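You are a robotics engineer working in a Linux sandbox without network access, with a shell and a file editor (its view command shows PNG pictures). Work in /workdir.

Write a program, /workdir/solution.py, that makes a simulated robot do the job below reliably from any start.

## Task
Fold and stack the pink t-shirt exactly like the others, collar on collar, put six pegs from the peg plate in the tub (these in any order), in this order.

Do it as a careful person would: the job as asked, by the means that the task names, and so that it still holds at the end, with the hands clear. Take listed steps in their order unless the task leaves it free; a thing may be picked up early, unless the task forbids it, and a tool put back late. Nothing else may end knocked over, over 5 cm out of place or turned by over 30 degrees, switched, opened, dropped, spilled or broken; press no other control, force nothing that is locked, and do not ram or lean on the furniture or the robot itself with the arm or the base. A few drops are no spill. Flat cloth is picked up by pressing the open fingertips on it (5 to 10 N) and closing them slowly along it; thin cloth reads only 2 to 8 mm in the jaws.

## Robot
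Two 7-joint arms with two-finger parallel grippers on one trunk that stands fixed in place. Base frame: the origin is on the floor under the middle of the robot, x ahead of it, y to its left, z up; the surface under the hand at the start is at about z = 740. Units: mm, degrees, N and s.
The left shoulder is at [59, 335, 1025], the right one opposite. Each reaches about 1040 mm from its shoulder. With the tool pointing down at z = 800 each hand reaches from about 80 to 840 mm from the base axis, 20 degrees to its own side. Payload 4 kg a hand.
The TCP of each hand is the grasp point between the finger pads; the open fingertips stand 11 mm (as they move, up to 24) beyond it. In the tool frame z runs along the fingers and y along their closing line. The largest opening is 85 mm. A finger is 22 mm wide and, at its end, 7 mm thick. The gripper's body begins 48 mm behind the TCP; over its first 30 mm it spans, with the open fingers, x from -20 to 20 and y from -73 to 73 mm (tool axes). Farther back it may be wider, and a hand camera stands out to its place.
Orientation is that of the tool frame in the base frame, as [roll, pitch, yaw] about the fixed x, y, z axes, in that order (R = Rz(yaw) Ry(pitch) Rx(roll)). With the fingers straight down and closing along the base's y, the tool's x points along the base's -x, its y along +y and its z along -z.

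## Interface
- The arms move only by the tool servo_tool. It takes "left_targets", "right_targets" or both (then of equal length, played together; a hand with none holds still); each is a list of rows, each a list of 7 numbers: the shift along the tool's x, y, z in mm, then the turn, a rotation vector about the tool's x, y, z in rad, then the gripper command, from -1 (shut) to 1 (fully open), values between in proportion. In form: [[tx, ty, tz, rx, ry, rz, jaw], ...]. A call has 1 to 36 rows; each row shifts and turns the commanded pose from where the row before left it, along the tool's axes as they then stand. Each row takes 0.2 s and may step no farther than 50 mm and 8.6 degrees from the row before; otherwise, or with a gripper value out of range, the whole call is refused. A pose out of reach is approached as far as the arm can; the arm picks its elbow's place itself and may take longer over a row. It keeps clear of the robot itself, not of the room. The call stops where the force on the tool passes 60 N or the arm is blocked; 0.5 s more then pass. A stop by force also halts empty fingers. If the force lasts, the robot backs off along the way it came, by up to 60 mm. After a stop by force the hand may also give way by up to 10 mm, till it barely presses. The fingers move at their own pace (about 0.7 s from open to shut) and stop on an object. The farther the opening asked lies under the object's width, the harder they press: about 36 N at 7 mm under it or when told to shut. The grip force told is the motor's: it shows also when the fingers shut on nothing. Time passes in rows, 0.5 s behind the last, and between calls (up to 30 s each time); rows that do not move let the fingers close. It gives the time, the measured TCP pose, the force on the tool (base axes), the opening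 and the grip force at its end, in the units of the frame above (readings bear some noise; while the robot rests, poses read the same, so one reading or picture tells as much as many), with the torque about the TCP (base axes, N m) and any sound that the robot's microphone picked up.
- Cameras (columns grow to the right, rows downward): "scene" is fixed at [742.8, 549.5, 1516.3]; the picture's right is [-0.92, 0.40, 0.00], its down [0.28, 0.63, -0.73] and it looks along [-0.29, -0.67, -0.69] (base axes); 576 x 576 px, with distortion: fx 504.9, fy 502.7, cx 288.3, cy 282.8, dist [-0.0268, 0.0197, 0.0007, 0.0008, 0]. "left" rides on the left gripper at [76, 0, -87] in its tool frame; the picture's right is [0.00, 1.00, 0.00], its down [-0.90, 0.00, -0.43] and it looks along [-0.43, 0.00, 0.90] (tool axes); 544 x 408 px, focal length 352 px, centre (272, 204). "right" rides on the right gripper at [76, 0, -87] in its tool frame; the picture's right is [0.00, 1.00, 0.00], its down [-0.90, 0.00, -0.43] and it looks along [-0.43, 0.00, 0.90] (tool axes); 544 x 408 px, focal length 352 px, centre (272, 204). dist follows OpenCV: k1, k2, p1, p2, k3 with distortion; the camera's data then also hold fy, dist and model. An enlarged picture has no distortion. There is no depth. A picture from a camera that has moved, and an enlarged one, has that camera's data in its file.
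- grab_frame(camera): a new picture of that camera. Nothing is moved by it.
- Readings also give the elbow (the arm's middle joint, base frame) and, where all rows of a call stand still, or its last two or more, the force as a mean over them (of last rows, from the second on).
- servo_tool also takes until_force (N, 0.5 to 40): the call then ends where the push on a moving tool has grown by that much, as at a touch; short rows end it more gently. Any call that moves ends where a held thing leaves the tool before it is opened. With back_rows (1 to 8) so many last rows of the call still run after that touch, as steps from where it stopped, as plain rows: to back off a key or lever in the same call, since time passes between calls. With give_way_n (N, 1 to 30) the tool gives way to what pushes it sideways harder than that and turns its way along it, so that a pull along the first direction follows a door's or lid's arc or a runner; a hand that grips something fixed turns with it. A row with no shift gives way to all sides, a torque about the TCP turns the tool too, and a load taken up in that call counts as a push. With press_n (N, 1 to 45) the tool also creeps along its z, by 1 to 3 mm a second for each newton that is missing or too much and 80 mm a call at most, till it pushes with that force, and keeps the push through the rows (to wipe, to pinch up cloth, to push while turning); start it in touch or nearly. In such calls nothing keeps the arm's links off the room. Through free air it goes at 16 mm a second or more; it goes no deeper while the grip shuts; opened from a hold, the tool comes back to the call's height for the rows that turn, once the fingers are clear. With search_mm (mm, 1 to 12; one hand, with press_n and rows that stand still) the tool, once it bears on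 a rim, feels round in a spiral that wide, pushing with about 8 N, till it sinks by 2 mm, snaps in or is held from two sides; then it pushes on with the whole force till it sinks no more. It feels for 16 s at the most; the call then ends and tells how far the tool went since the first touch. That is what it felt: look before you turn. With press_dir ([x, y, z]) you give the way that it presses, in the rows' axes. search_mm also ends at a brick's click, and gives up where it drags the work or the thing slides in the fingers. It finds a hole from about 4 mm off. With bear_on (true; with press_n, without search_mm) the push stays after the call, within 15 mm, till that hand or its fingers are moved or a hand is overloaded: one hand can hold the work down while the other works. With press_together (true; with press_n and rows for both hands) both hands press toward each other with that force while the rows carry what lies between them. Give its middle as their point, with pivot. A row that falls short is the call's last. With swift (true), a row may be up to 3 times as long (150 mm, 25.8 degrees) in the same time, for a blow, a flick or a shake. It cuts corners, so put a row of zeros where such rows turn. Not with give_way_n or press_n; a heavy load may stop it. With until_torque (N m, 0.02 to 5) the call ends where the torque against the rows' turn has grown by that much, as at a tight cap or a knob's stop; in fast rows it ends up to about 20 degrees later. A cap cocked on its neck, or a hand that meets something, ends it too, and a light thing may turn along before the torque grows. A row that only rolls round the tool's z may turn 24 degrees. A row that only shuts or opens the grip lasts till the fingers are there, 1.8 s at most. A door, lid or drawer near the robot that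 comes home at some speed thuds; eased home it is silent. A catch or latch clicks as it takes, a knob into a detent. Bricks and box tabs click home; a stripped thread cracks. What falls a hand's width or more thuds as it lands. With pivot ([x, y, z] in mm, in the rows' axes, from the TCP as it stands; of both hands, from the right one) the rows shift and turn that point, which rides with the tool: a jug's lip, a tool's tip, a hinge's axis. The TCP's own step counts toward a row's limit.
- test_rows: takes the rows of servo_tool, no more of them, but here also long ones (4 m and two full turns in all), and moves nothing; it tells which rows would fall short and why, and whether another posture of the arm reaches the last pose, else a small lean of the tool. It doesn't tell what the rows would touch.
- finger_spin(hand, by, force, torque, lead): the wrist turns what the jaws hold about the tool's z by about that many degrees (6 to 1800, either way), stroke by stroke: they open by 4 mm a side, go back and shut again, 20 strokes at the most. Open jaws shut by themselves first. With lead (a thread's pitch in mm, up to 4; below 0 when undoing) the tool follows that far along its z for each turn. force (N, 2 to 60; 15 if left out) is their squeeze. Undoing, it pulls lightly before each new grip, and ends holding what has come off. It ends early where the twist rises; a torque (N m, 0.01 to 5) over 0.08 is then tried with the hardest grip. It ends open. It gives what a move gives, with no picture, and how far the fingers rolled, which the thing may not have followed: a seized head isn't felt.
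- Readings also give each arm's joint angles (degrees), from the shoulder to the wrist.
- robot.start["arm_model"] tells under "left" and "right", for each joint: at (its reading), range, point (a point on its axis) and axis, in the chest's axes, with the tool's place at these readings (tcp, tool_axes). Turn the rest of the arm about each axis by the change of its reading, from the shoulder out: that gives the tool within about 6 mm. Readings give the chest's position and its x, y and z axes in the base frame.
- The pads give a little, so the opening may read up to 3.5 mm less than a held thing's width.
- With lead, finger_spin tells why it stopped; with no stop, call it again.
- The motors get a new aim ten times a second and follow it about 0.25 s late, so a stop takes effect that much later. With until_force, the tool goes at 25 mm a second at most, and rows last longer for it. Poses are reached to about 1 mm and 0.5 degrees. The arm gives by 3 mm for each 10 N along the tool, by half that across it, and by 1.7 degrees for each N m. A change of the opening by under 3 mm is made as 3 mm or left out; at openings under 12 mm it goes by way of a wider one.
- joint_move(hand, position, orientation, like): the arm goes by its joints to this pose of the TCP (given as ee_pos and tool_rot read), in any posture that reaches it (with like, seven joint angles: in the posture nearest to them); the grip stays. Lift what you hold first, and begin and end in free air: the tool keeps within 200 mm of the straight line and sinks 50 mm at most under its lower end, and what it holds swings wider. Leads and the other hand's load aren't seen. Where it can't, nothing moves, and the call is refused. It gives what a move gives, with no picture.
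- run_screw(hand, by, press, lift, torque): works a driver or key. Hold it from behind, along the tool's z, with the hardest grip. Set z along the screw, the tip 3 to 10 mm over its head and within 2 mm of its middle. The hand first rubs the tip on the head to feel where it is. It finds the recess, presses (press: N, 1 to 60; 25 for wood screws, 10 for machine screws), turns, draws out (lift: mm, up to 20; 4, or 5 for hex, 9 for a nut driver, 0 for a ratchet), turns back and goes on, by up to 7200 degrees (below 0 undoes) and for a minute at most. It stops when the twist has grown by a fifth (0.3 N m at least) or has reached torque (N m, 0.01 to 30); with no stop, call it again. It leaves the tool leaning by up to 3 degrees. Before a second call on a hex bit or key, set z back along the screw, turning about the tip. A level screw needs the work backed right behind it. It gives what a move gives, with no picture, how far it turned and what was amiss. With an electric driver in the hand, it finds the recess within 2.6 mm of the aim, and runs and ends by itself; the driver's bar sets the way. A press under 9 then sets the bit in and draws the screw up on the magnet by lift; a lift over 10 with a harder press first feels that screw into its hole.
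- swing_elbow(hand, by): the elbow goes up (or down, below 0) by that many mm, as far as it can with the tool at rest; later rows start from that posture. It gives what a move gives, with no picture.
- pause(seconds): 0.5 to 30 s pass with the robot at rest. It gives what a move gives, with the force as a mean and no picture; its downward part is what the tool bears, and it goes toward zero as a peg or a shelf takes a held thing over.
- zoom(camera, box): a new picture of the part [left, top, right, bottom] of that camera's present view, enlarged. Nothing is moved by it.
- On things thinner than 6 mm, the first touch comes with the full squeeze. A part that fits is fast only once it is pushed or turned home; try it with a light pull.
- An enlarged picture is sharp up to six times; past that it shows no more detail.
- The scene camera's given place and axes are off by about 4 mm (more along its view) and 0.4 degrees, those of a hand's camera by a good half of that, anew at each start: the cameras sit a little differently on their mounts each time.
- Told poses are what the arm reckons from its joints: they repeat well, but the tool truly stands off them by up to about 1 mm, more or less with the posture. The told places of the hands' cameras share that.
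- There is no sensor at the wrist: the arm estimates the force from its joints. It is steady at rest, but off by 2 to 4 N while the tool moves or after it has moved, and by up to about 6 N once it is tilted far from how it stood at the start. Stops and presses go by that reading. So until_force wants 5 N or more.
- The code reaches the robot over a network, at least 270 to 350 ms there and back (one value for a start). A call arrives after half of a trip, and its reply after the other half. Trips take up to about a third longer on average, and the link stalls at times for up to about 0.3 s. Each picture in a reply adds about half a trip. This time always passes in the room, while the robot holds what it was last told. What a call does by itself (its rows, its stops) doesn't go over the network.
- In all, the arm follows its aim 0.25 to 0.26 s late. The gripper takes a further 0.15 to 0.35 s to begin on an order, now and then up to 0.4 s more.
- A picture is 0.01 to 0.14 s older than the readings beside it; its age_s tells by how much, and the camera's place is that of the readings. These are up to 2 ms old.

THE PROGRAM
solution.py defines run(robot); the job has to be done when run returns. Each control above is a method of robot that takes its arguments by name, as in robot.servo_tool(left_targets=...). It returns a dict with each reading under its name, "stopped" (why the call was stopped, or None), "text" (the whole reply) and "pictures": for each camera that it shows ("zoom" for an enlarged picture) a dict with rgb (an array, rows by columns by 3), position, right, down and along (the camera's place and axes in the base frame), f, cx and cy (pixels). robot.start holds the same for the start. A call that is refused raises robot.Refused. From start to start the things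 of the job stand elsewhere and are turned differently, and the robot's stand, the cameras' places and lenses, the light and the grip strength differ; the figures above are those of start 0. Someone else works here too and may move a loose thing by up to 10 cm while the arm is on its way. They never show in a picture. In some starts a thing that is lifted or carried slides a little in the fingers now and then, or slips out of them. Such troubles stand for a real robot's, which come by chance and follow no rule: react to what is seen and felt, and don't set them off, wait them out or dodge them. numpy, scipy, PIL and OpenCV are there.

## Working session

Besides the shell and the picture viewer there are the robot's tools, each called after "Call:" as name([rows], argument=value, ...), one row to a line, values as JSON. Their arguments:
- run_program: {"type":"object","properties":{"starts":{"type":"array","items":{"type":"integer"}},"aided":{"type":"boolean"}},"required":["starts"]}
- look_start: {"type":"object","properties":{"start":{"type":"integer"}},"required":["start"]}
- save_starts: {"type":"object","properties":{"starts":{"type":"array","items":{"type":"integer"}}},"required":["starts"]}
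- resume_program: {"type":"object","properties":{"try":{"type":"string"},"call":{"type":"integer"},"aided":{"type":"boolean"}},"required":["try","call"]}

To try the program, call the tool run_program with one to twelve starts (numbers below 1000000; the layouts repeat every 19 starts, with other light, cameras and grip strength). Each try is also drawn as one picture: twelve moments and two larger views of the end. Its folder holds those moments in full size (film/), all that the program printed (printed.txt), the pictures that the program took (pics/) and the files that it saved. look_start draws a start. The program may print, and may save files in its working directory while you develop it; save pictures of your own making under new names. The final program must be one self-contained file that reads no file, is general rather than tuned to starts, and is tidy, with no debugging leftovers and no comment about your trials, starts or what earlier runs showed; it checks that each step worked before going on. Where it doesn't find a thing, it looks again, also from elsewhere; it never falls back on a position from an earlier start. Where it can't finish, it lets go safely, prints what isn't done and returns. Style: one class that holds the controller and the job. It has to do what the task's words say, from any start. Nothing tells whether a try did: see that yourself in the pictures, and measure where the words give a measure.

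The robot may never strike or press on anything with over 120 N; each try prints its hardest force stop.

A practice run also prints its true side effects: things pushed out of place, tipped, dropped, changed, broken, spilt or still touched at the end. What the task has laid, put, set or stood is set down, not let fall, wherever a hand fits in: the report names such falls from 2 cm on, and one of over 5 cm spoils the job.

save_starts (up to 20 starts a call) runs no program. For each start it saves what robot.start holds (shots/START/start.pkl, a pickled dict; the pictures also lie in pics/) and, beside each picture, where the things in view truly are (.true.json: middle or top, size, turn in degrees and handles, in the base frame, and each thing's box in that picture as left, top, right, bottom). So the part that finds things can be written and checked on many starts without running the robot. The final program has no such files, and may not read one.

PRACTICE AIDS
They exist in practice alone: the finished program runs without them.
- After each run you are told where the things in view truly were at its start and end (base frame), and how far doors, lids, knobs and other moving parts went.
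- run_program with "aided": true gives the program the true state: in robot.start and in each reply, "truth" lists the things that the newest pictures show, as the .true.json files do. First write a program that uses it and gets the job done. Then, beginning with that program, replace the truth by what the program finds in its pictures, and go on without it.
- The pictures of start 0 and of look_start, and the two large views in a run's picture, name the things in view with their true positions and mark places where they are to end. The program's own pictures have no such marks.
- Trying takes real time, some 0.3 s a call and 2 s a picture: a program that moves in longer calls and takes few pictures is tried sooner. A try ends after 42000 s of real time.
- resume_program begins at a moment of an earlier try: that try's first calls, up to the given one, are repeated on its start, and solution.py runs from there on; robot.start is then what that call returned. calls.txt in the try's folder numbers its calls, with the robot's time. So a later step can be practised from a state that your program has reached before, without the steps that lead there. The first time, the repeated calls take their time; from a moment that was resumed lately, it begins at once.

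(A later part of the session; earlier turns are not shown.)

Call:
run_program(starts=[209,210,211,212,213,214,215,217,219,220,224,226], aided=true)

```text
start 209: the program ran to its end; ended at 510 s after 212 calls; force stops 0; side effects: none; picture: runs/019_start209/film.png
truly, at the start (base frame, mm): pink t-shirt middle [868.0, -22.0, 772.0], its own corners (two of the hem, then the upper outer ends) [[947.0, -19.0, 741.0], [875.0, -26.0, 741.0], [820.0, 78.0, 741.0], [922.0, -100.0, 741.0]], the middle of its top edge [784.0, 2.0, 745.0], 20% lying open; peg middle [449.0, 68.0, 752.0], turned -159.0 degrees; tub top [640.0, 22.0, 744.0], turned -6.0 degrees; peg middle [443.0, 107.0, 752.0], turned 18.0 degrees; peg middle [497.0, -35.0, 752.0], turned 21.0 degrees; peg middle [476.0, -3.0, 752.0], turned -161.0 degrees; peg middle [470.0, 36.0, 752.0], turned 25.0 degrees; peg middle [422.0, 140.0, 752.0], turned -156.0 degrees; grooved post middle [600.0, 315.0, 829.0], turned -90.0 degrees; grooved post middle [600.0, 365.0, 829.0], turned -90.0 degrees; corner knob middle [520.0, 310.0, 752.0], turned -90.0 degrees; peg plate middle [460.0, 52.0, 745.0], turned -159.0 degrees; grooved post middle [600.0, 415.0, 829.0], turned -90.0 degrees; corner knob middle [520.0, 365.0, 752.0], turned -90.0 degrees; top frame middle [400.0, 320.0, 745.0], turned -90.0 degrees; tub middle [640.0, 22.0, 778.0], turned -6.0 degrees
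truly, at the end (base frame, mm): pink t-shirt middle [477.0, -734.0, 802.0], its own corners (two of the hem, then the upper outer ends) [[509.0, -655.0, 789.0], [537.0, -749.0, 792.0], [508.0, -678.0, 802.0], [522.0, -764.0, 803.0]], the middle of its top edge [585.0, -665.0, 788.0], 29% lying open; peg middle [634.0, 11.0, 752.0], turned -71.0 degrees; tub top [637.0, 18.0, 744.0], turned -8.0 degrees; peg middle [652.0, 25.0, 753.0], turned 120.0 degrees; peg middle [639.0, 3.0, 768.0], turned -1.0 degrees; peg middle [630.0, 19.0, 769.0], turned 179.0 degrees; peg middle [626.0, 8.0, 784.0], turned -64.0 degrees; peg middle [643.0, 18.0, 785.0], turned 115.0 degrees

start 210: the program ran to its end; ended at 176 s after 64 calls; force stops 0; side effects: none; picture: runs/019_start210/film.png
truly, at the start (base frame, mm): pink t-shirt middle [765.0, -65.0, 772.0], its own corners (two of the hem, then the upper outer ends) [[844.0, -64.0, 741.0], [771.0, -69.0, 741.0], [719.0, 36.0, 741.0], [817.0, -144.0, 741.0]], the middle of its top edge [682.0, -39.0, 745.0], 21% lying open; peg middle [393.0, -45.0, 752.0], turned -165.0 degrees; tub top [590.0, -16.0, 744.0], turned -11.0 degrees; peg middle [389.0, -6.0, 752.0], turned 18.0 degrees; peg middle [412.0, -79.0, 752.0], turned 21.0 degrees; peg middle [365.0, 66.0, 752.0], turned 16.0 degrees; peg middle [345.0, 100.0, 752.0], turned -162.0 degrees; peg middle [369.0, 27.0, 752.0], turned -158.0 degrees; grooved post middle [550.0, 315.0, 829.0], turned -90.0 degrees; grooved post middle [550.0, 365.0, 829.0], turned -90.0 degrees; corner knob middle [470.0, 310.0, 752.0], turned -90.0 degrees; grooved post middle [550.0, 415.0, 829.0], turned -90.0 degrees; top frame middle [350.0, 320.0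, 745.0], turned -90.0 degrees; tub middle [590.0, -16.0, 778.0], turned -11.0 degrees; corner knob middle [470.0, 365.0, 752.0], turned -90.0 degrees; peg plate middle [379.0, 10.0, 745.0], turned 18.0 degrees
truly, at the end (base frame, mm): pink t-shirt middle [485.0, -345.0, 746.0], its own corners (two of the hem, then the upper outer ends) [[283.0, -475.0, 752.0], [293.0, -287.0, 776.0], [597.0, -371.0, 753.0], [614.0, -534.0, 752.0]], the middle of its top edge [682.0, -294.0, 742.0], 70% lying open; peg middle [393.0, -45.0, 752.0], turned -165.0 degrees; tub top [590.0, -16.0, 744.0], turned -11.0 degrees; peg middle [389.0, -6.0, 752.0], turned 18.0 degrees; peg middle [412.0, -79.0, 752.0], turned 21.0 degrees; peg middle [365.0, 66.0, 752.0], turned 16.0 degrees; peg middle [345.0, 100.0, 752.0], turned -162.0 degrees; peg middle [369.0, 27.0, 752.0], turned -158.0 degrees; leaflet middle [819.0, -390.0, 873.0], turned -90.0 degrees; tub middle [590.0, -16.0, 778.0], turned -11.0 degrees; grooved post middle [550.0, 315.0, 829.0], turned -90.0 degrees; grooved post middle [550.0, 365.0, 829.0], turned -90.0 degrees; grooved post middle [550.0, 415.0, 829.0], turned -90.0 degrees; corner knob middle [470.0, 310.0, 752.0], turned -90.0 degrees; corner knob middle [470.0, 365.0, 752.0], turned -90.0 degrees; top frame middle [350.0, 320.0, 745.0], turned -90.0 degrees
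EXC

start 211: the program ran to its end; ended at 503 s after 203 calls; force stops 0; side effects: none; picture: runs/019_start211/film.png
truly, at the start (base frame, mm): pink t-shirt middle [784.0, 12.0, 772.0], its own corners (two of the hem, then the upper outer ends) [[863.0, 19.0, 741.0], [791.0, 9.0, 741.0], [732.0, 109.0, 741.0], [842.0, -63.0, 741.0]], the middle of its top edge [700.0, 32.0, 745.0], 21% lying open; peg middle [317.0, -100.0, 752.0], turned -17.0 degrees; tub top [597.0, 16.0, 744.0], turned 7.0 degrees; peg middle [348.0, 10.0, 752.0], turned 164.0 degrees; peg middle [374.0, 81.0, 752.0], turned 160.0 degrees; peg middle [323.0, -62.0, 752.0], turned 157.0 degrees; peg middle [343.0, -29.0, 752.0], turned -20.0 degrees; peg middle [368.0, 43.0, 752.0], turned -22.0 degrees; grooved post middle [550.0, 315.0, 829.0], turned -90.0 degrees; grooved post middle [550.0, 365.0, 829.0], turned -90.0 degrees; corner knob middle [470.0, 310.0, 752.0], turned -90.0 degrees; tub middle [597.0, 16.0, 778.0], turned 7.0 degrees; grooved post middle [550.0, 415.0, 829.0], turned -90.0 degrees; top frame middle [350.0, 320.0, 745.0], turned -90.0 degrees; peg plate middle [346.0, -10.0, 745.0], turned -20.0 degrees; corner knob middle [470.0, 365.0, 752.0], turned -90.0 degrees
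truly, at the end (base frame, mm): pink t-shirt middle [428.0, -645.0, 801.0], its own corners (two of the hem, then the upper outer ends) [[499.0, -620.0, 790.0], [468.0, -736.0, 792.0], [485.0, -640.0, 809.0], [459.0, -683.0, 803.0]], the middle of its top edge [546.0, -698.0, 775.0], 30% lying open; peg middle [587.0, 6.0, 752.0], turned -65.0 degrees; tub top [591.0, 13.0, 744.0], turned 8.0 degrees; peg middle [604.0, 21.0, 753.0], turned 119.0 degrees; peg middle [593.0, -4.0, 768.0], turned 7.0 degrees; peg middle [595.0, 15.0, 769.0], turned -173.0 degrees; peg middle [582.0, 3.0, 784.0], turned -67.0 degrees; peg middle [599.0, 14.0, 785.0], turned 114.0 degrees; folded blue t-shirt middle [431.0, -646.0, 775.0], turned -113.0 degrees; folded yellow t-shirt middle [440.0, -642.0, 754.0], turned -116.0 degrees; clothes tray middle [437.0, -644.0, 746.0], turned -114.0 degrees

start 212: the program ran to its end; ended at 496 s after 201 calls; force stops 0; side effects: none; picture: runs/019_start212/film.png
truly, at the start (base frame, mm): pink t-shirt middle [829.0, 50.0, 772.0], its own corners (two of the hem, then the upper outer ends) [[908.0, 52.0, 741.0], [835.0, 46.0, 741.0], [782.0, 150.0, 741.0], [881.0, -29.0, 741.0]], the middle of its top edge [746.0, 75.0, 745.0], 20% lying open; peg middle [448.0, -13.0, 752.0], turned 7.0 degrees; tub top [640.0, 90.0, 744.0], turned 3.0 degrees; peg middle [452.0, -88.0, 752.0], turned 3.0 degrees; peg middle [434.0, 101.0, 752.0], turned -174.0 degrees; peg middle [438.0, 25.0, 752.0], turned -177.0 degrees; peg middle [442.0, -51.0, 752.0], turned -179.0 degrees; peg middle [444.0, 63.0, 752.0], turned 0.0 degrees; grooved post middle [600.0, 365.0, 829.0], turned -90.0 degrees; top frame middle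 [400.0, 370.0, 745.0], turned -90.0 degrees; corner knob middle [520.0, 360.0, 752.0], turned -90.0 degrees; grooved post middle [600.0, 415.0, 829.0], turned -90.0 degrees; peg plate middle [443.0, 6.0, 745.0], turned -177.0 degrees; tub middle [640.0, 90.0, 778.0], turned 3.0 degrees; corner knob middle [520.0, 415.0, 752.0], turned -90.0 degrees; grooved post middle [600.0, 465.0, 829.0], turned -90.0 degrees
truly, at the end (base frame, mm): pink t-shirt middle [464.0, -658.0, 802.0], its own corners (two of the hem, then the upper outer ends) [[553.0, -584.0, 797.0], [505.0, -707.0, 801.0], [510.0, -611.0, 813.0], [478.0, -682.0, 813.0]], the middle of its top edge [587.0, -690.0, 787.0], 28% lying open; peg middle [633.0, 76.0, 752.0], turned -59.0 degrees; tub top [638.0, 81.0, 744.0], turned 1.0 degrees; peg middle [650.0, 91.0, 753.0], turned 125.0 degrees; peg middle [643.0, 67.0, 768.0], turned 10.0 degrees; peg middle [637.0, 84.0, 769.0], turned -170.0 degrees; peg middle [627.0, 69.0, 784.0], turned -55.0 degrees; peg middle [646.0, 84.0, 786.0], turned 122.0 degrees; folded blue t-shirt middle [480.0, -659.0, 775.0], turned -100.0 degrees

start 213: the program ran to its end; ended at 491 s after 201 calls; force stops 0; side effects: none; picture: runs/019_start213/film.png
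truly, at the start (base frame, mm): pink t-shirt middle [737.0, 227.0, 772.0], its own corners (two of the hem, then the upper outer ends) [[816.0, 216.0, 741.0], [743.0, 222.0, 741.0], [708.0, 333.0, 741.0], [776.0, 140.0, 741.0]], the middle of its top edge [659.0, 265.0, 745.0], 21% lying open; peg middle [352.0, 322.0, 752.0], turned 167.0 degrees; peg middle [335.0, 248.0, 752.0], turned 171.0 degrees; peg middle [318.0, 174.0, 752.0], turned 164.0 degrees; peg middle [334.0, 209.0, 752.0], turned -13.0 degrees; peg middle [351.0, 283.0, 752.0], turned -15.0 degrees; peg middle [317.0, 135.0, 752.0], turned -10.0 degrees; grooved post middle [500.0, 565.0, 829.0], turned -90.0 degrees; grooved post middle [500.0, 615.0, 829.0], turned -90.0 degrees; grooved post middle [500.0, 665.0, 829.0], turned -90.0 degrees; corner knob middle [420.0, 560.0, 752.0], turned -90.0 degrees; corner knob middle [420.0, 615.0, 752.0], turned -90.0 degrees; corner knob middle [420.0, 670.0, 752.0], turned -90.0 degrees; peg plate middle [335.0, 228.0, 745.0], turned -13.0 degrees; top frame middle [300.0, 570.0, 745.0], turned -90.0 degrees; tub middle [537.0, 312.0, 778.0], turned -1.0 degrees
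truly, at the end (base frame, mm): pink t-shirt middle [361.0, -433.0, 795.0], its own corners (two of the hem, then the upper outer ends) [[413.0, -304.0, 762.0], [440.0, -528.0, 768.0], [405.0, -415.0, 813.0], [414.0, -443.0, 804.0]], the middle of its top edge [495.0, -414.0, 779.0], 35% lying open; tub top [538.0, 313.0, 744.0], turned -1.0 degrees; peg middle [542.0, 320.0, 752.0], turned 141.0 degrees; peg middle [545.0, 306.0, 768.0], turned 32.0 degrees; peg middle [530.0, 322.0, 768.0], turned -148.0 degrees; peg middle [533.0, 302.0, 784.0], turned -39.0 degrees; peg middle [544.0, 321.0, 784.0], turned 139.0 degrees; folded blue t-shirt middle [369.0, -435.0, 775.0], turned -83.0 degrees; folded yellow t-shirt middle [381.0, -426.0, 754.0], turned -85.0 degrees; clothes tray middle [374.0, -430.0, 746.0], turned -84.0 degrees

start 214: the program ran to its end; ended at 493 s after 201 calls; force stops 0; side effects: none; picture: runs/019_start214/film.png
truly, at the start (base frame, mm): pink t-shirt middle [833.0, 338.0, 772.0], its own corners (two of the hem, then the upper outer ends) [[913.0, 337.0, 741.0], [840.0, 334.0, 741.0], [791.0, 440.0, 741.0], [883.0, 258.0, 741.0]], the middle of its top edge [751.0, 367.0, 745.0], 20% lying open; peg middle [414.0, 311.0, 752.0], turned -168.0 degrees; peg middle [378.0, 459.0, 752.0], turned -163.0 degrees; peg middle [413.0, 350.0, 752.0], turned 18.0 degrees; peg middle [395.0, 424.0, 752.0], turned 11.0 degrees; peg middle [431.0, 276.0, 752.0], turned 14.0 degrees; peg middle [396.0, 385.0, 752.0], turned -166.0 degrees; grooved post middle [600.0, 665.0, 829.0], turned -90.0 degrees; grooved post middle [600.0, 715.0, 829.0], turned -90.0 degrees; corner knob middle [520.0, 660.0, 752.0],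 turned -90.0 degrees; grooved post middle [600.0, 765.0, 829.0], turned -90.0 degrees; top frame middle [400.0, 670.0, 745.0], turned -90.0 degrees; corner knob middle [520.0, 715.0, 752.0], turned -90.0 degrees; corner knob middle [520.0, 770.0, 752.0], turned -90.0 degrees; tub middle [643.0, 406.0, 778.0], turned -13.0 degrees; peg plate middle [405.0, 367.0, 745.0], turned -166.0 degrees
truly, at the end (base frame, mm): pink t-shirt middle [480.0, -395.0, 801.0], its own corners (two of the hem, then the upper outer ends) [[575.0, -377.0, 789.0], [515.0, -518.0, 786.0], [498.0, -394.0, 814.0], [478.0, -420.0, 791.0]], the middle of its top edge [596.0, -427.0, 787.0], 30% lying open; peg middle [646.0, 393.0, 752.0], turned -25.0 degrees; tub top [647.0, 402.0, 744.0], turned -12.0 degrees; peg middle [654.0, 416.0, 753.0], turned 156.0 degrees; peg middle [657.0, 391.0, 768.0], turned 38.0 degrees; peg middle [644.0, 403.0, 769.0], turned -142.0 degrees; peg middle [644.0, 386.0, 784.0], turned -23.0 degrees; peg middle [652.0, 410.0, 786.0], turned 151.0 degrees; folded blue t-shirt middle [493.0, -406.0, 775.0], turned -113.0 degrees; clothes tray middle [500.0, -403.0, 746.0], turned -113.0 degrees

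start 215: the program ran to its end; ended at 124 s after 46 calls; force stops 0; side effects: child tee is still touched; picture: runs/019_start215/film.png
truly, at the start (base frame, mm): pink t-shirt middle [934.0, -155.0, 772.0], its own corners (two of the hem, then the upper outer ends) [[1012.0, -140.0, 741.0], [941.0, -158.0, 741.0], [872.0, -64.0, 741.0], [999.0, -224.0, 741.0]], the middle of its top edge [848.0, -144.0, 745.0], 21% lying open; peg middle [468.0, -137.0, 752.0], turned -1.0 degrees; tub top [741.0, -193.0, 744.0], turned -13.0 degrees; peg middle [461.0, -213.0, 752.0], turned -5.0 degrees; peg middle [456.0, -174.0, 752.0], turned 173.0 degrees; peg middle [475.0, -61.0, 752.0], turned -8.0 degrees; peg middle [470.0, -23.0, 752.0], turned 178.0 degrees; peg middle [463.0, -98.0, 752.0], turned 175.0 degrees; top frame middle [500.0, 170.0, 745.0], turned -90.0 degrees; grooved post middle [700.0, 165.0, 829.0], turned -90.0 degrees; peg plate middle [465.0, -118.0, 745.0], turned 175.0 degrees; grooved post middle [700.0, 215.0, 829.0], turned -90.0 degrees; corner knob middle [620.0, 160.0, 752.0], turned -90.0 degrees; corner knob middle [620.0, 215.0, 752.0], turned -90.0 degrees; tub middle [741.0, -193.0, 778.0], turned -13.0 degrees; grooved post middle [700.0, 265.0, 829.0], turned -90.0 degrees
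truly, at the end (base frame, mm): pink t-shirt middle [693.0, -507.0, 756.0], its own corners (two of the hem, then the upper outer ends) [[528.0, -633.0, 802.0], [582.0, -587.0, 770.0], [696.0, -278.0, 751.0], [818.0, -634.0, 741.0]], the middle of its top edge [845.0, -439.0, 742.0], 52% lying open; peg middle [468.0, -137.0, 752.0], turned -1.0 degrees; tub top [741.0, -193.0, 744.0], turned -13.0 degrees; peg middle [461.0, -213.0, 752.0], turned -5.0 degrees; peg middle [456.0, -174.0, 752.0], turned 173.0 degrees; peg middle [475.0, -61.0, 752.0], turned -8.0 degrees; peg middle [470.0, -23.0, 752.0], turned 178.0 degrees; peg middle [463.0, -98.0, 752.0], turned 175.0 degrees; folded blue t-shirt middle [585.0, -813.0, 775.0], turned -105.0 degrees; folded yellow t-shirt middle [594.0, -813.0, 754.0], turned -107.0 degrees; clothes tray middle [591.0, -810.0, 746.0], turned -106.0 degrees; peg plate middle [465.0, -118.0, 745.0], turned 175.0 degrees; tub middle [741.0, -193.0, 778.0], turned -13.0 degrees; leaflet middle [969.0, -540.0, 873.0], turned -90.0 degrees
EXC

start 217: the program ran to its end; ended at 509 s after 206 calls; force stops 0; side effects: none; picture: runs/019_start217/film.png
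truly, at the start (base frame, mm): pink t-shirt middle [839.0, 166.0, 772.0], its own corners (two of the hem, then the upper outer ends) [[915.0, 189.0, 741.0], [847.0, 164.0, 741.0], [768.0, 250.0, 741.0], [911.0, 104.0, 741.0]], the middle of its top edge [752.0, 168.0, 745.0], 20% lying open; peg middle [439.0, 227.0, 752.0], turned 164.0 degrees; tub top [643.0, 143.0, 744.0], turned 10.0 degrees; peg middle [414.0, 155.0, 752.0], turned 157.0 degrees; peg middle [409.0, 117.0, 752.0], turned -17.0 degrees; peg middle [460.0, 260.0, 752.0], turned -22.0 degrees; peg middle [465.0, 299.0, 752.0], turned 160.0 degrees; peg middle [434.0, 188.0, 752.0], turned -20.0 degrees; grooved post middle [600.0, 465.0, 829.0], turned -90.0 degrees; peg plate middle [437.0, 208.0, 745.0], turned -20.0 degrees; grooved post middle [600.0, 515.0, 829.0], turned -90.0 degrees; corner knob middle [520.0, 460.0, 752.0], turned -90.0 degrees; top frame middle [400.0, 470.0, 745.0], turned -90.0 degrees; grooved post middle [600.0, 565.0, 829.0], turned -90.0 degrees; corner knob middle [520.0, 515.0, 752.0], turned -90.0 degrees; tub middle [643.0, 143.0, 778.0], turned 10.0 degrees
truly, at the end (base frame, mm): pink t-shirt middle [437.0, -542.0, 800.0], its own corners (two of the hem, then the upper outer ends) [[501.0, -487.0, 790.0], [509.0, -609.0, 788.0], [478.0, -491.0, 813.0], [466.0, -578.0, 801.0]], the middle of its top edge [554.0, -550.0, 787.0], 28% lying open; peg middle [637.0, 135.0, 752.0], turned -50.0 degrees; tub top [640.0, 143.0, 744.0], turned 10.0 degrees; peg middle [652.0, 155.0, 753.0], turned 136.0 degrees; peg middle [646.0, 129.0, 768.0], turned 14.0 degrees; peg middle [641.0, 145.0, 769.0], turned -166.0 degrees; peg middle [634.0, 131.0, 784.0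], turned -53.0 degrees; peg middle [649.0, 146.0, 785.0], turned 127.0 degrees; folded blue t-shirt middle [455.0, -544.0, 775.0], turned -91.0 degrees; folded yellow t-shirt middle [465.0, -542.0, 754.0], turned -94.0 degrees; clothes tray middle [460.0, -539.0, 746.0], turned -92.0 degrees

start 219: the program ran to its end; ended at 496 s after 203 calls; force stops 0; side effects: none; picture: runs/019_start219/film.png
truly, at the start (base frame, mm): pink t-shirt middle [749.0, 424.0, 772.0], its own corners (two of the hem, then the upper outer ends) [[828.0, 427.0, 741.0], [756.0, 420.0, 741.0], [701.0, 523.0, 741.0], [803.0, 346.0, 741.0]], the middle of its top edge [665.0, 447.0, 745.0], 21% lying open; peg middle [369.0, 451.0, 752.0], turned -34.0 degrees; tub top [552.0, 426.0, 744.0], turned 1.0 degrees; peg middle [292.0, 320.0, 752.0], turned -31.0 degrees; peg middle [331.0, 385.0, 752.0], turned -27.0 degrees; peg middle [305.0, 356.0, 752.0], turned 147.0 degrees; peg middle [382.0, 487.0, 752.0], turned 152.0 degrees; peg middle [343.0, 422.0, 752.0], turned 149.0 degrees; tub middle [552.0, 426.0, 778.0], turned 1.0 degrees; peg plate middle [337.0, 403.0, 745.0], turned 149.0 degrees; folded blue t-shirt middle [364.0, -213.0, 775.0], turned -89.0 degrees; folded yellow t-shirt middle [374.0, -209.0, 754.0], turned -91.0 degrees; clothes tray middle [369.0, -208.0, 746.0], turned -90.0 degrees; grooved post middle [500.0, 765.0, 829.0], turned -90.0 degrees; grooved post middle [500.0, 815.0, 829.0], turned -90.0 degrees; corner knob middle [420.0, 760.0, 752.0], turned -90.0 degrees
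truly, at the end (base frame, mm): pink t-shirt middle [348.0, -216.0, 802.0], its own corners (two of the hem, then the upper outer ends) [[421.0, -176.0, 787.0], [416.0, -249.0, 793.0], [394.0, -166.0, 811.0], [389.0, -253.0, 815.0]], the middle of its top edge [473.0, -226.0, 787.0], 27% lying open; peg middle [560.0, 413.0, 752.0], turned -25.0 degrees; tub top [558.0, 419.0, 744.0], turned 3.0 degrees; peg middle [561.0, 434.0, 753.0], turned 159.0 degrees; peg middle [570.0, 408.0, 768.0], turned 41.0 degrees; peg middle [557.0, 420.0, 769.0], turned -139.0 degrees; peg middle [554.0, 402.0, 784.0], turned -18.0 degrees; peg middle [562.0, 429.0, 785.0], turned 155.0 degrees; folded blue t-shirt middle [363.0, -218.0, 775.0], turned -88.0 degrees; folded yellow t-shirt middle [373.0, -214.0, 754.0], turned -91.0 degrees; clothes tray middle [369.0, -214.0, 746.0], turned -90.0 degrees

start 220: the program ran to its end; ended at 214 s after 79 calls; force stops 0; side effects: none; picture: runs/019_start220/film.png
truly, at the start (base frame, mm): pink t-shirt middle [843.0, -286.0, 772.0], its own corners (two of the hem, then the upper outer ends) [[919.0, -264.0, 741.0], [851.0, -288.0, 741.0], [772.0, -202.0, 741.0], [915.0, -349.0, 741.0]], the middle of its top edge [757.0, -284.0, 745.0], 20% lying open; peg middle [405.0, -319.0, 752.0], turned 13.0 degrees; tub top [636.0, -279.0, 744.0], turned -5.0 degrees; peg middle [391.0, -244.0, 752.0], turned 10.0 degrees; peg middle [362.0, -133.0, 752.0], turned -170.0 degrees; peg middle [376.0, -208.0, 752.0], turned -166.0 degrees; peg middle [390.0, -283.0, 752.0], turned -173.0 degrees; peg middle [377.0, -169.0, 752.0], turned 8.0 degrees; top frame middle [400.0, 70.0, 745.0], turned -90.0 degrees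; corner knob middle [520.0, 60.0, 752.0], turned -90.0 degrees; grooved post middle [600.0, 65.0, 829.0], turned -90.0 degrees; grooved post middle [600.0, 115.0, 829.0], turned -90.0 degrees; corner knob middle [520.0, 115.0, 752.0], turned -90.0 degrees; peg plate middle [384.0, -226.0, 745.0], turned 10.0 degrees; grooved post middle [600.0, 165.0, 829.0], turned -90.0 degrees; tub middle [636.0, -279.0, 778.0], turned -5.0 degrees
truly, at the end (base frame, mm): pink t-shirt middle [518.0, -583.0, 745.0], its own corners (two of the hem, then the upper outer ends) [[355.0, -739.0, 754.0], [308.0, -477.0, 762.0], [591.0, -342.0, 750.0], [664.0, -789.0, 745.0]], the middle of its top edge [715.0, -545.0, 742.0], 89% lying open; peg middle [405.0, -319.0, 752.0], turned 13.0 degrees; tub top [636.0, -279.0, 744.0], turned -5.0 degrees; peg middle [391.0, -244.0, 752.0], turned 10.0 degrees; peg middle [362.0, -133.0, 752.0], turned -170.0 degrees; peg middle [376.0, -208.0, 752.0], turned -166.0 degrees; peg middle [390.0, -283.0, 752.0], turned -173.0 degrees; peg middle [377.0, -169.0, 752.0], turned 8.0 degrees; folded blue t-shirt middle [468.0, -902.0, 775.0], turned -65.0 degrees; folded yellow t-shirt middle [476.0, -895.0, 754.0], turned -68.0 degrees; clothes tray middle [471.0, -895.0, 746.0], turned -67.0 degrees; peg plate middle [384.0, -226.0, 745.0], turned 10.0 degrees; tub middle [636.0, -279.0, 778.0], turned -5.0 degrees
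EXC

start 224: the program ran to its end; ended at 509 s after 201 calls; force stops 0; side effects: none; picture: runs/019_start224/film.png
truly, at the start (base frame, mm): pink t-shirt middle [903.0, 108.0, 772.0], its own corners (two of the hem, then the upper outer ends) [[982.0, 100.0, 741.0], [909.0, 104.0, 741.0], [870.0, 214.0, 741.0], [944.0, 23.0, 741.0]], the middle of its top edge [823.0, 144.0, 745.0], 21% lying open; peg middle [420.0, 172.0, 752.0], turned 41.0 degrees; tub top [690.0, 128.0, 744.0], turned -9.0 degrees; peg middle [524.0, 62.0, 752.0], turned 46.0 degrees; peg middle [472.0, 117.0, 752.0], turned 43.0 degrees; peg middle [388.0, 195.0, 752.0], turned -137.0 degrees; peg middle [492.0, 84.0, 752.0], turned -140.0 degrees; peg middle [440.0, 139.0, 752.0], turned -133.0 degrees; grooved post middle [650.0, 415.0, 829.0], turned -90.0 degrees; grooved post middle [650.0, 465.0, 829.0], turned -90.0 degrees; corner knob middle [570.0, 410.0, 752.0], turned -90.0 degrees; top frame middle [450.0, 420.0, 745.0], turned -90.0 degrees; grooved post middle [650.0, 515.0, 829.0], turned -90.0 degrees; corner knob middle [570.0, 465.0, 752.0], turned -90.0 degrees; peg plate middle [456.0, 128.0, 745.0], turned 43.0 degrees; corner knob middle [570.0, 520.0, 752.0], turned -90.0 degrees
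truly, at the end (base frame, mm): pink t-shirt middle [497.0, -584.0, 802.0], its own corners (two of the hem, then the upper outer ends) [[555.0, -518.0, 791.0], [554.0, -635.0, 794.0], [553.0, -551.0, 808.0], [533.0, -613.0, 808.0]], the middle of its top edge [623.0, -587.0, 785.0], 29% lying open; peg middle [684.0, 115.0, 752.0], turned -50.0 degrees; tub top [690.0, 122.0, 744.0], turned -8.0 degrees; peg middle [704.0, 131.0, 752.0], turned 136.0 degrees; peg middle [695.0, 109.0, 768.0], turned 16.0 degrees; peg middle [687.0, 131.0, 768.0], turned -159.0 degrees; peg middle [680.0, 112.0, 784.0], turned -54.0 degrees; peg middle [697.0, 130.0, 784.0], turned 123.0 degrees

start 226: the program ran to its end; ended at 501 s after 202 calls; force stops 0; side effects: none; picture: runs/019_start226/film.png
truly, at the start (base frame, mm): pink t-shirt middle [892.0, 6.0, 772.0], its own corners (two of the hem, then the upper outer ends) [[967.0, 33.0, 741.0], [899.0, 5.0, 741.0], [816.0, 87.0, 741.0], [966.0, -52.0, 741.0]], the middle of its top edge [805.0, 4.0, 745.0], 21% lying open; peg middle [496.0, -32.0, 752.0], turned 130.0 degrees; tub top [703.0, 63.0, 744.0], turned -1.0 degrees; peg middle [470.0, -61.0, 752.0], turned -54.0 degrees; peg middle [408.0, -106.0, 752.0], turned -51.0 degrees; peg middle [558.0, 12.0, 752.0], turned 126.0 degrees; peg middle [531.0, -17.0, 752.0], turned -56.0 degrees; peg middle [434.0, -77.0, 752.0], turned 123.0 degrees; grooved post middle [650.0, 315.0, 829.0], turned -90.0 degrees; grooved post middle [650.0, 365.0, 829.0], turned -90.0 degrees; corner knob middle [570.0, 310.0, 752.0], turned -90.0 degrees; top frame middle [450.0, 320.0, 745.0], turned -90.0 degrees; tub middle [703.0, 63.0, 778.0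], turned -1.0 degrees; corner knob middle [570.0, 365.0, 752.0], turned -90.0 degrees; grooved post middle [650.0, 415.0, 829.0], turned -90.0 degrees; peg plate middle [483.0, -47.0, 745.0], turned -54.0 degrees
truly, at the end (base frame, mm): pink t-shirt middle [542.0, -708.0, 801.0], its own corners (two of the hem, then the upper outer ends) [[582.0, -603.0, 787.0], [598.0, -736.0, 790.0], [596.0, -685.0, 806.0], [602.0, -739.0, 789.0]], the middle of its top edge [667.0, -669.0, 777.0], 31% lying open; peg middle [699.0, 50.0, 752.0], turned -59.0 degrees; tub top [704.0, 58.0, 744.0], turned -4.0 degrees; peg middle [716.0, 65.0, 753.0], turned 117.0 degrees; peg middle [709.0, 44.0, 768.0], turned 13.0 degrees; peg middle [704.0, 61.0, 769.0], turned -168.0 degrees; peg middle [692.0, 44.0, 784.0], turned -48.0 degrees; peg middle [714.0, 62.0, 786.0], turned 118.0 degrees
```

```bash
cd /workdir; for s in 210 215 220; do echo == $s; grep -v "PIC" runs/019_start$s/log.txt | cut -c1-230 | tail -22 | grep -v "^  File\|~~\|^    "; done; cat tmp/fin.py
```

```text
== 210
job.Mishap: a place was out of reach

== 215
job.Mishap: it slipped out of the fingers

== 220
  [Previous line repeated 5 more times]
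job.Mishap: a place was out of reach

# fin.py RUN [starts]: packet, stacked (ortho at z=804) and oblique scene view
import sys,glob; sys.path.insert(0,'/workdir')
from mm import *
run=sys.argv[1]; cols=[]; N=230
for r in sorted(glob.glob(f'runs/{run}_start*'),key=lambda r:int(r.split('start')[1])):
    s=r.split('start')[1]
    if sys.argv[2:] and s not in sys.argv[2:]: continue
    D=[pickle.load(open(f,'rb')) for f in sorted(glob.glob(r+'/p*.pkl'))]
    pk=[d for d in D if 'see_packet' in d['stage']]; st=[d for d in D if 'see_stack' in d['stage']]; pe=[d for d in D if d['pic']['rgb'].shape[:2]!=(408,544) or d['pic']['f']>420]
    if not pk: continue
    ims=[np.zeros((N,N,3),np.uint8) for _ in range(3)]
    ims[0]=cv2.resize(fortho(pk[-1]['pic'],pk[-1]['plan'],-160,160,-10,310,1,755),(N,N),interpolation=cv2.INTER_AREA)
    if st:
        d=st[-1]; im=fortho(d['pic'],d['pile']+[0,0,180],-160,160,-160,160,1,804); cv2.rectangle(im,(66,46),(254,274),(0,255,0),1); ims[1]=cv2.resize(im,(N,N),interpolation=cv2.INTER_AREA)
    if len(pe)>1: ims[2]=cv2.resize(pe[-1]['pic']['rgb'][:,:,::-1],(N,N),interpolation=cv2.INTER_AREA)
    cv2.putText(ims[0],s,(2,14),0,.5,(0,255,255),1); cols.append(np.vstack(ims))
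    L=open(r+'/log.txt').read().split('\n'); print(s,*[l[2:].split('] ',1)[1] for l in L if l.startswith('> stacked')][-1:],*[l.split(' top')[1][:3] for l in L if 'stack C' in l][-1:])
cv2.imwrite('tmp/v.png',np.hstack(cols))
```

```bash
cd /workdir; for s in 209 211 212 213 214 217 219 224 226; do echo == $s; grep "^> \(fit\|hem width\|spread\|half\|packet\|transfer\|stacked\|edges\)" runs/019_start$s/log.txt | cut -c1-120 | tr '\n' ' '; echo; done; python3 tmp/fin.py 019
```

```text
== 209
> spread 400 [0.50 -4 -0.30] [0.60 3 0.80] > hem width 304 > spread 284 [1.20 -2 -2] [-0.60 2 2] > fit [-3 -13 -2] 6 5 4 > edges [161 219 182 129 96] > edges [96 98 99 96 91] > edges [177 234 192 118 94] > edges [80 82 81 80 75] > half [[55 418] [-42 415]] [[56 65] [-41 68]] draw 0 > packet [624 -317 180] [187 224] in frame [-89 7] [98 234] > packet [624 -317 180] [187 224] in frame [-89 7] [98 234] > transfer [[61 94] [-61 85]] turn 0.83 > stacked [399 -534 -179] [[4 -3] [-0.45 12]] fill 0.88 > stacked [483 -728 -332] [[6 -3] [-2 13]] fill 0.88 
== 211
> spread 400 [1.40 -0.30 0.80] [1.30 0.10 0.50] > hem width 315 > spread 284 [0.00 -0.20 -0.50] [1.00 0.00 0.70] > fit [-9 2 -0.65] 7 4 3 > edges [196 215 159 144 108] > edges [80 86 89 96 96] > edges [180 227 159 134 108] > edges [92 94 100 104 102] > half [[61 416] [-68 418]] [[60 67] [-69 65]] draw 0 > packet [562 -325 181] [200 227] in frame [-114 4] [86 234] > packet [562 -324 182] [201 227] in frame [-115 3] [85 234] > transfer [[69 97] [-68 89]] turn 10 > stacked [382 -575 -169] [[10 -8] [9 21]] fill 0.87 > stacked [427 -646 -23] [[11 -8] [5 17]] fill 0.87 
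== 212
> spread 400 [0.50 -2 -2] [0.90 0.30 -0.60] > hem width 312 > spread 284 [2 -3 -3] [-0.30 2 1.10] > fit [-17 -12 -1.25] 8 5 9 > edges [170 236 201 117 84] > edges [85 84 78 69 63] > edges [190 193 159 139 112] > edges [91 99 108 121 112] > half [[30 418] [-74 414]] [[46 65] [-58 69]] draw 0 > packet [618 -332 184] [197 220] in frame [-121 2] [88 225] > packet [619 -332 185] [197 221] in frame [-122 3] [87 224] > transfer [[67 91] [-66 90]] turn -14 > stacked [408 -555 171] [[9 2] [3 7]] fill 0.82 > stacked [474 -659 351] [[9 -1.08] [3 6]] fill 0.82 
== 213
> spread 400 [0.70 -1.30 -1.00] [-2 -0.30 -0.40] > hem width 314 > spread 284 [-0.20 -1.40 -0.90] [-1.40 2 -0.60] > fit [-12 3 -0.76] 12 5 4 > edges [192 188 147 128 102] > edges [81 89 97 108 99] > edges [204 198 162 138 106] > edges [82 92 101 112 104] > half [[61 377] [-69 376]] [[65 104] [-65 104]] draw 0 > packet [532 -66 180] [221 226] in frame [-112 -6] [111 221] > packet [532 -66 180] [222 225] in frame [-112 -6] [111 222] > transfer [[77 92] [-78 93]] turn 11 > stacked [409 -453 -168] [[24 -4] [15 21]] fill 0.83 > stacked [367 -437 8] [[27 -2] [13 20]] fill 0.83 
== 214
> spread 400 [-0.50 -1.40 -0.50] [0.40 3 -0.30] > hem width 310 > spread 284 [-0.50 -2 -2] [0.80 2 0.40] > fit [-9 -2 -1.34] 11 4 6 > edges [179 192 148 116 93] > edges [80 92 99 109 91] > edges [179 198 160 122 101] > edges [85 90 96 101 97] > half [[56 417] [-63 416]] [[60 66] [-59 67]] draw 0 > packet [632 -12 178] [216 220] in frame [-100 5] [116 225] > packet [632 -11 178] [215 219] in frame [-99 6] [116 225] > transfer [[75 86] [-75 86]] turn 14 > stacked [495 -360 -167] [[10 -3] [24 3]] fill 0.82 > stacked [493 -407 -21] [[10 -0.54] [23 0.63]] fill 0.83 
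== 217
> spread 400 [0.70 -0.90 -2] [-2 3 1.10] > hem width 311 > spread 284 [-0.40 -2 -2] [-0.50 3 0.60] > fit [3 -1.38 -0.39] 4 3 3 > edges [178 241 200 120 94] > edges [73 75 79 81 83] > edges [188 245 201 132 109] > edges [102 103 103 104 101] > half [[51 421] [-67 416]] [[45 64] [-73 67]] draw 0 > packet [641 -194 177] [194 220] in frame [-109 -3] [88 219] > packet [641 -194 177] [194 220] in frame [-109 -4] [87 217] > transfer [[65 91] [-64 90]] turn 14 > stacked [429 -449 -169] [[9 2] [15 -1.06]] fill 0.84 > stacked [457 -548 -0.48] [[10 3] [15 -1.23]] fill 0.83 
== 219
> spread 400 [1.30 0.30 -4] [-3 2 2] > hem width 314 > spread 284 [2 0.10 -3] [-2 1.30 2] > fit [0.30 -10 -2] 6 5 7 > edges [166 236 198 117 83] > edges [89 83 81 77 70] > edges [153 216 163 140 108] > edges [92 92 96 96 91] > half [[45 390] [-60 416]] [[50 93] [-55 67]] draw 0 > packet [519 129 192] [184 225] in frame [-98 11] [89 234] > packet [520 129 193] [184 226] in frame [-98 11] [89 234] > transfer [[57 93] [-58 96]] turn -12 > stacked [395 -215 -179] [[-0.65 -1.38] [-2 6]] fill 0.88 > stacked [359 -220 -359] [[1.07 -0.73] [-4 5]] fill 0.87 
== 224
> spread 400 [3 0.00 -2] [0.20 0.00 -0.50] > hem width 308 > spread 284 [2 -2 -2] [0.80 4 -0.20] > fit [-11 -16 -3] 6 4 6 > edges [180 219 162 126 99] > edges [89 91 91 91 90] > edges [173 234 191 120 97] > edges [90 90 89 92 90] > half [[55 419] [-56 416]] [[56 64] [-56 67]] draw 0 > packet [664 -214 175] [196 222] in frame [-97 7] [100 231] > packet [664 -213 175] [196 222] in frame [-97 8] [101 231] > transfer [[66 92] [-65 91]] turn 16 > stacked [455 -455 -169] [[11 -4] [2 11]] fill 0.87 > stacked [500 -584 3] [[12 -4] [-0.44 11]] fill 0.87 
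== 226
> spread 400 [1.10 0.10 -1.30] [-0.40 0.60 0.60] > hem width 312 > spread 284 [0.50 -0.90 -2] [0.00 0.60 1.30] > fit [-13 -2 -2] 6 4 6 > edges [182 212 171 134 106] > edges [99 101 103 101 100] > edges [177 238 197 117 89] > edges [78 78 78 80 78] > half [[63 427] [-43 420]] [[64 64] [-42 64]] draw 0 > packet [645 -297 187] [195 229] in frame [-89 13] [105 244] > packet [646 -297 187] [195 230] in frame [-90 12] [104 244] > transfer [[65 95] [-65 97]] turn -4 > stacked [443 -528 -178] [[9 2] [8 22]] fill 0.84 > stacked [545 -697 -334] [[10 2] [8 15]] fill 0.86 
209 [[6 -3] [-2 13]] fill 0.88 826
211 [[11 -8] [5 17]] fill 0.87 826
212 [[9 -1.08] [3 6]] fill 0.82 826
213 [[27 -2] [13 20]] fill 0.83 819
214 [[10 -0.54] [23 0.63]] fill 0.83 826
217 [[10 3] [15 -1.23]] fill 0.83 825
219 [[1.07 -0.73] [-4 5]] fill 0.87 825
224 [[12 -4] [-0.44 11]] fill 0.87 826
226 [[10 2] [8 15]] fill 0.86 828
```

View /workdir/tmp/v.png

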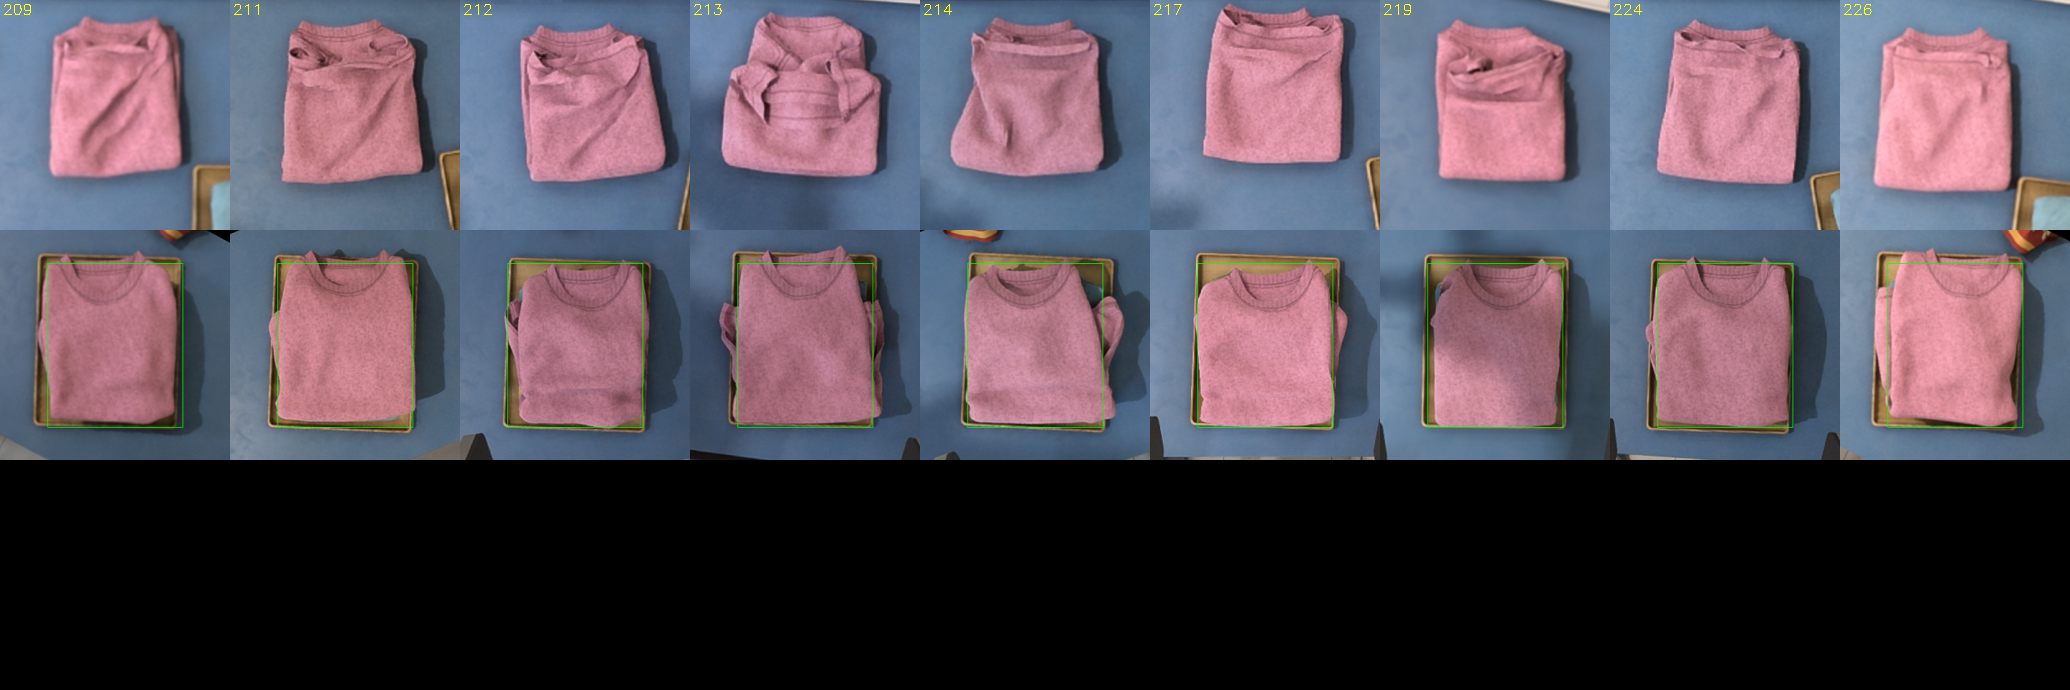

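```bash
cd /workdir; for s in 210 215 220; do echo == $s; grep  "^ *[0-9]\+ .*t[ 0-9]\|^>" runs/019_start$s/log.txt | grep -v "^  File" | cut -c1-250 | tail -14 ; done
```

```text
== 210
 53 2495 t152.0 se fold_hem_.carry_ove.let_go |r 306 -297 836 F 2 3 2 o28.4 J -168 -113 -58 82 
 54 2499 t153.2 se fold_hem_.carry_ove.track.see_shirt.alone |l 432 260 1152 F 2 -2 2 o85.2 J 22 6 6 -16 |r 306 -297 920 F 1 3 2 o28.4 J -158 -103 -46 67 
 55 2506 t155.9 se fold_hem_.carry_ove.track.see_shirt.alone |l 432 260 1152 F 3 -2 2 o85.2 J 22 6 6 -16 |r 424 -332 1308 F 1 0 3 o85.2 J -104 -53 -38 34 
> track [-3 0.15 0.42]
> edges [160 240 210 113 89]
 57 2514 t159.7 se fold_slee.pinch      |r 548 -95 848 F 1 1 1 o40.4 J -122 -104 -62 46 
 58 2521 t163.0 se fold_slee.pinch      |r 548 -95 785 F 4 1 2 o40.4 J -122 -107 -66 48 
 59 2591 t166.7 se fold_slee.pinch      |r 557 -112 766 F 1 2 9 o4.0 J -125 -108 -68 50 
> sleeve tip [240 144] held 199 142 line 86
 60 2681 t170.3 se fold_slee.carry_ove  |r 599 -344 789 F 2 1 2 o4.0 J -175 -106 -93 89  right hand o:row 14 (row 14: joint 1, 6 at its end (1 is at the shoulder); short by 16.0 mm and 2.0 degrees)
 61 2718 t172.1 se fold_slee.carry_ove.let_go |r 598 -346 795 F 2 3 3 o28.0 J -175 -106 -93 89  right hand o:row 3 (row 3: joint 1, 6 at its end (1 is at the shoulder); short by 8.0 mm and 0.0 degrees)
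 62 2733 t173.1 se fold_slee.carry_ove.let_go |r 598 -346 813 F 3 2 3 o28.0 J -175 -107 -91 88  right hand o:row 1 (row 1: joint 1, 6 at its end (1 is at the shoulder); short by 10.0 mm and 0.0 degrees)
 63 2738 t174.1 se fold_slee.carry_ove.let_go |r 598 -348 824 F 2 1 4 o28.0 J -175 -106 -90 88  right hand o:row 1 (row 1: joint 1, 6 at its end (1 is at the shoulder); short by 26.0 mm and 1.0 degrees)
 64 2741 t175.5 se fold_slee.carry_ove.track.see_shirt.alone |l 432 260 1152 F 3 -1 0 o85.2 J 22 6 6 -16 |r 597 -346 872 F 1 1 3 o28.0 J -175 -108 -85 86  right hand o:row 2 (row 2: joint 1, 6 at its end (1 is at the shoulder); short by 48.0 mm and 0
== 215
> spread 359 [0.50 -0.60 1.00] [-1.30 2 1.10]
 36 1838 t 92.1 se spread_by.lay_with_  |l 405 -352 779 F 0 1 0 o3.5 J 57 -21 20 29 |r 445 -645 780 F 1 0 0 o4.0 J -16 39 -39 45 
 37 1897 t 94.3 se spread_by.lay_with_.let_go |l 395 -345 837 F 2 0 0 o39.6 J 57 -21 20 29 |r 438 -654 840 F 0 0 -1 o40.0 J -14 43 -35 44 
 38 1901 t 95.5 se see_shirt.alone      |l 395 -344 920 F 2 1 0 o39.6 J 56 -23 18 30 |r 438 -654 922 F 1 0 -1 o40.0 J -13 47 -28 39 
 39 1911 t 99.8 se see_shirt.alone      |l 430 260 1154 F 0 -1 1 o85.1 J 17 2 5 -16 |r 563 -469 1308 F -1 0 0 o85.1 J 2 43 -28 26 
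 40 PIC p09_see_shirt C 791 -628 742, 738 -313 750, 392 -345 748, 457 -698 743, 404 -521 769, 551 -504 746 top775 open0.83
> hem width 312
 41 1929 t106.2 se turn_over.pinch      |l 712 -336 847 F 1 1 1 o40.5 J 48 -2 22 -26 |r 778 -617 851 F 0 1 0 o40.0 J -21 48 -68 -104 
 42 1939 t110.3 se turn_over.pinch      |l 712 -336 784 F 0 1 2 o40.5 J 48 0 22 -28 |r 778 -618 788 F 0 1 2 o40.0 J -20 46 -69 -100 
 43 1998 t112.9 se turn_over.pinch      |l 707 -344 765 F 1 3 5 o4.0 J 50 2 22 -30 |r 773 -611 768 F 0 0 5 o3.3 J -19 45 -69 -97 
 44 2137 t117.6 se turn_over.lay_with_  |l 810 -305 1211 F 0 -1 0 o4.0 J 53 32 60 10 |r 850 -565 1229 F -1 3 0 o3.3 J -7 52 -57 -24 
 45 2178 t119.2 se turn_over.lay_with_  |l 809 -293 1213 F -1 -6 0 o4.0 J 42 -3 55 42 |r 852 -577 1229 F -1 7 1 o2.9 J -13 45 -65 -19 
> spread 284 [-0.80 -6 -0.10] [-0.60 7 1.20]
 46 2279 t123.7 se turn_over.lay_with_  |l 481 -344 827 F 2 2 0 o0.0 J 54 -26 34 56 |r 522 -631 830 F 1 1 1 o2.9 J -8 49 -48 14 stopped in row 17 (left hand): the held thing left the tool; the commanded pose is now the measured 
== 220
 67 2988 t193.7 se turn_over.lay_with_  |l 699 -355 1213 F 1 -1 -2 o3.6 J 46 -32 85 26 |r 773 -623 1226 F 0 4 1 o2.4 J -14 50 -59 11 
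 68 3012 t195.0 se turn_over.lay_with_  |l 697 -347 1215 F 2 -3 -1 o3.6 J 44 -36 80 32 |r 775 -632 1225 F 0 5 0 o2.4 J -16 50 -60 10 
> spread 284 [2 -3 -1.00] [-0.20 5 0.30]
 69 3124 t199.8 se turn_over.lay_with_  |l 300 -470 769 F 1 0 1 o3.6 J 63 -50 60 26 |r 372 -750 775 F 0 2 3 o2.4 J -24 52 -50 62 
 70 3170 t202.8 se turn_over.lay_with_.let_go |l 290 -464 821 F 0 1 2 o40.5 J 63 -51 59 26 |r 368 -761 833 F 0 0 1 o40.5 J -24 56 -46 60  left hand ou:row 4 (row 4: the arm would meet the other arm; short by 6.0 mm and 0.0 degrees)
 71 3174 t204.7 se see_shirt.alone      |l 290 -464 826 F 0 0 2 o40.5 J 62 -51 58 25 |r 368 -761 861 F -2 0 0 o40.5 J -24 57 -43 58  left hand ou:row 1 (row 1: the arm would meet the other arm; short by 29.0 mm and 1.0 degrees)
 72 3179 t206.5 se see_shirt.alone      |l 290 -464 828 F 1 2 2 o40.8 J 62 -51 58 25 |r 368 -761 878 F -2 1 0 o40.5 J -24 57 -42 57  left hand ou:row 1 (row 1: the arm would meet the other arm; short by 29.0 mm and 1.0 degrees)
 73 3182 t207.5 se see_shirt.alone      |l 290 -464 830 F 0 2 2 o40.8 J 62 -51 58 26 |r 368 -760 884 F -1 1 0 o40.5 J -24 58 -41 57  left hand ou:row 1 (row 1: the arm would meet the other arm; short by 27.0 mm and 1.0 degrees)
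 74 3184 t208.6 se see_shirt.alone      |l 290 -465 832 F 2 1 0 o40.5 J 63 -51 58 26 |r 367 -760 887 F -1 1 0 o40.5 J -24 58 -41 56  left hand ou:row 1 (row 1: the arm would meet the other arm; short by 27.0 mm and 1.0 degrees)
 75 3186 t209.7 se see_shirt.alone      |l 290 -465 833 F 2 0 1 o40.8 J 63 -51 58 26 |r 367 -760 889 F 0 1 0 o40.5 J -24 58 -41 56  left hand ou:row 1 (row 1: the arm would meet the other arm; short by 26.0 mm and 1.0 degrees)
 76 3188 t210.7 se see_shirt.alone      |l 290 -465 834 F 2 0 1 o40.8 J 63 -51 58 26 |r 368 -760 890 F -1 1 1 o40.5 J -24 58 -41 56  left hand ou:row 1 (row 1: the arm would meet the other arm; short by 26.0 mm and 1.0 degrees)
 77 3191 t211.9 se see_shirt.alone      |l 290 -465 833 F 2 0 0 o40.8 J 63 -51 58 26 |r 368 -761 891 F -1 1 0 o40.5 J -23 59 -41 57  left hand ou:row 1 (row 1: the arm would meet the other arm; short by 27.0 mm and 1.0 degrees)
 78 3193 t212.9 se see_shirt.alone      |l 290 -465 833 F 2 0 0 o40.8 J 63 -51 58 26 |r 368 -760 891 F -1 1 0 o40.5 J -23 59 -41 57  left hand ou:row 1 (row 1: the arm would meet the other arm; short by 27.0 mm and 1.0 degrees)
 79 3195 t214.0 se see_shirt.alone      |l 290 -465 835 F 1 0 1 o40.8 J 63 -51 58 26 |r 368 -760 891 F -1 1 0 o40.5 J -23 59 -41 57  left hand ou:row 1 (row 1: the arm would meet the other arm; short by 26.0 mm and 1.0 degrees)
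```

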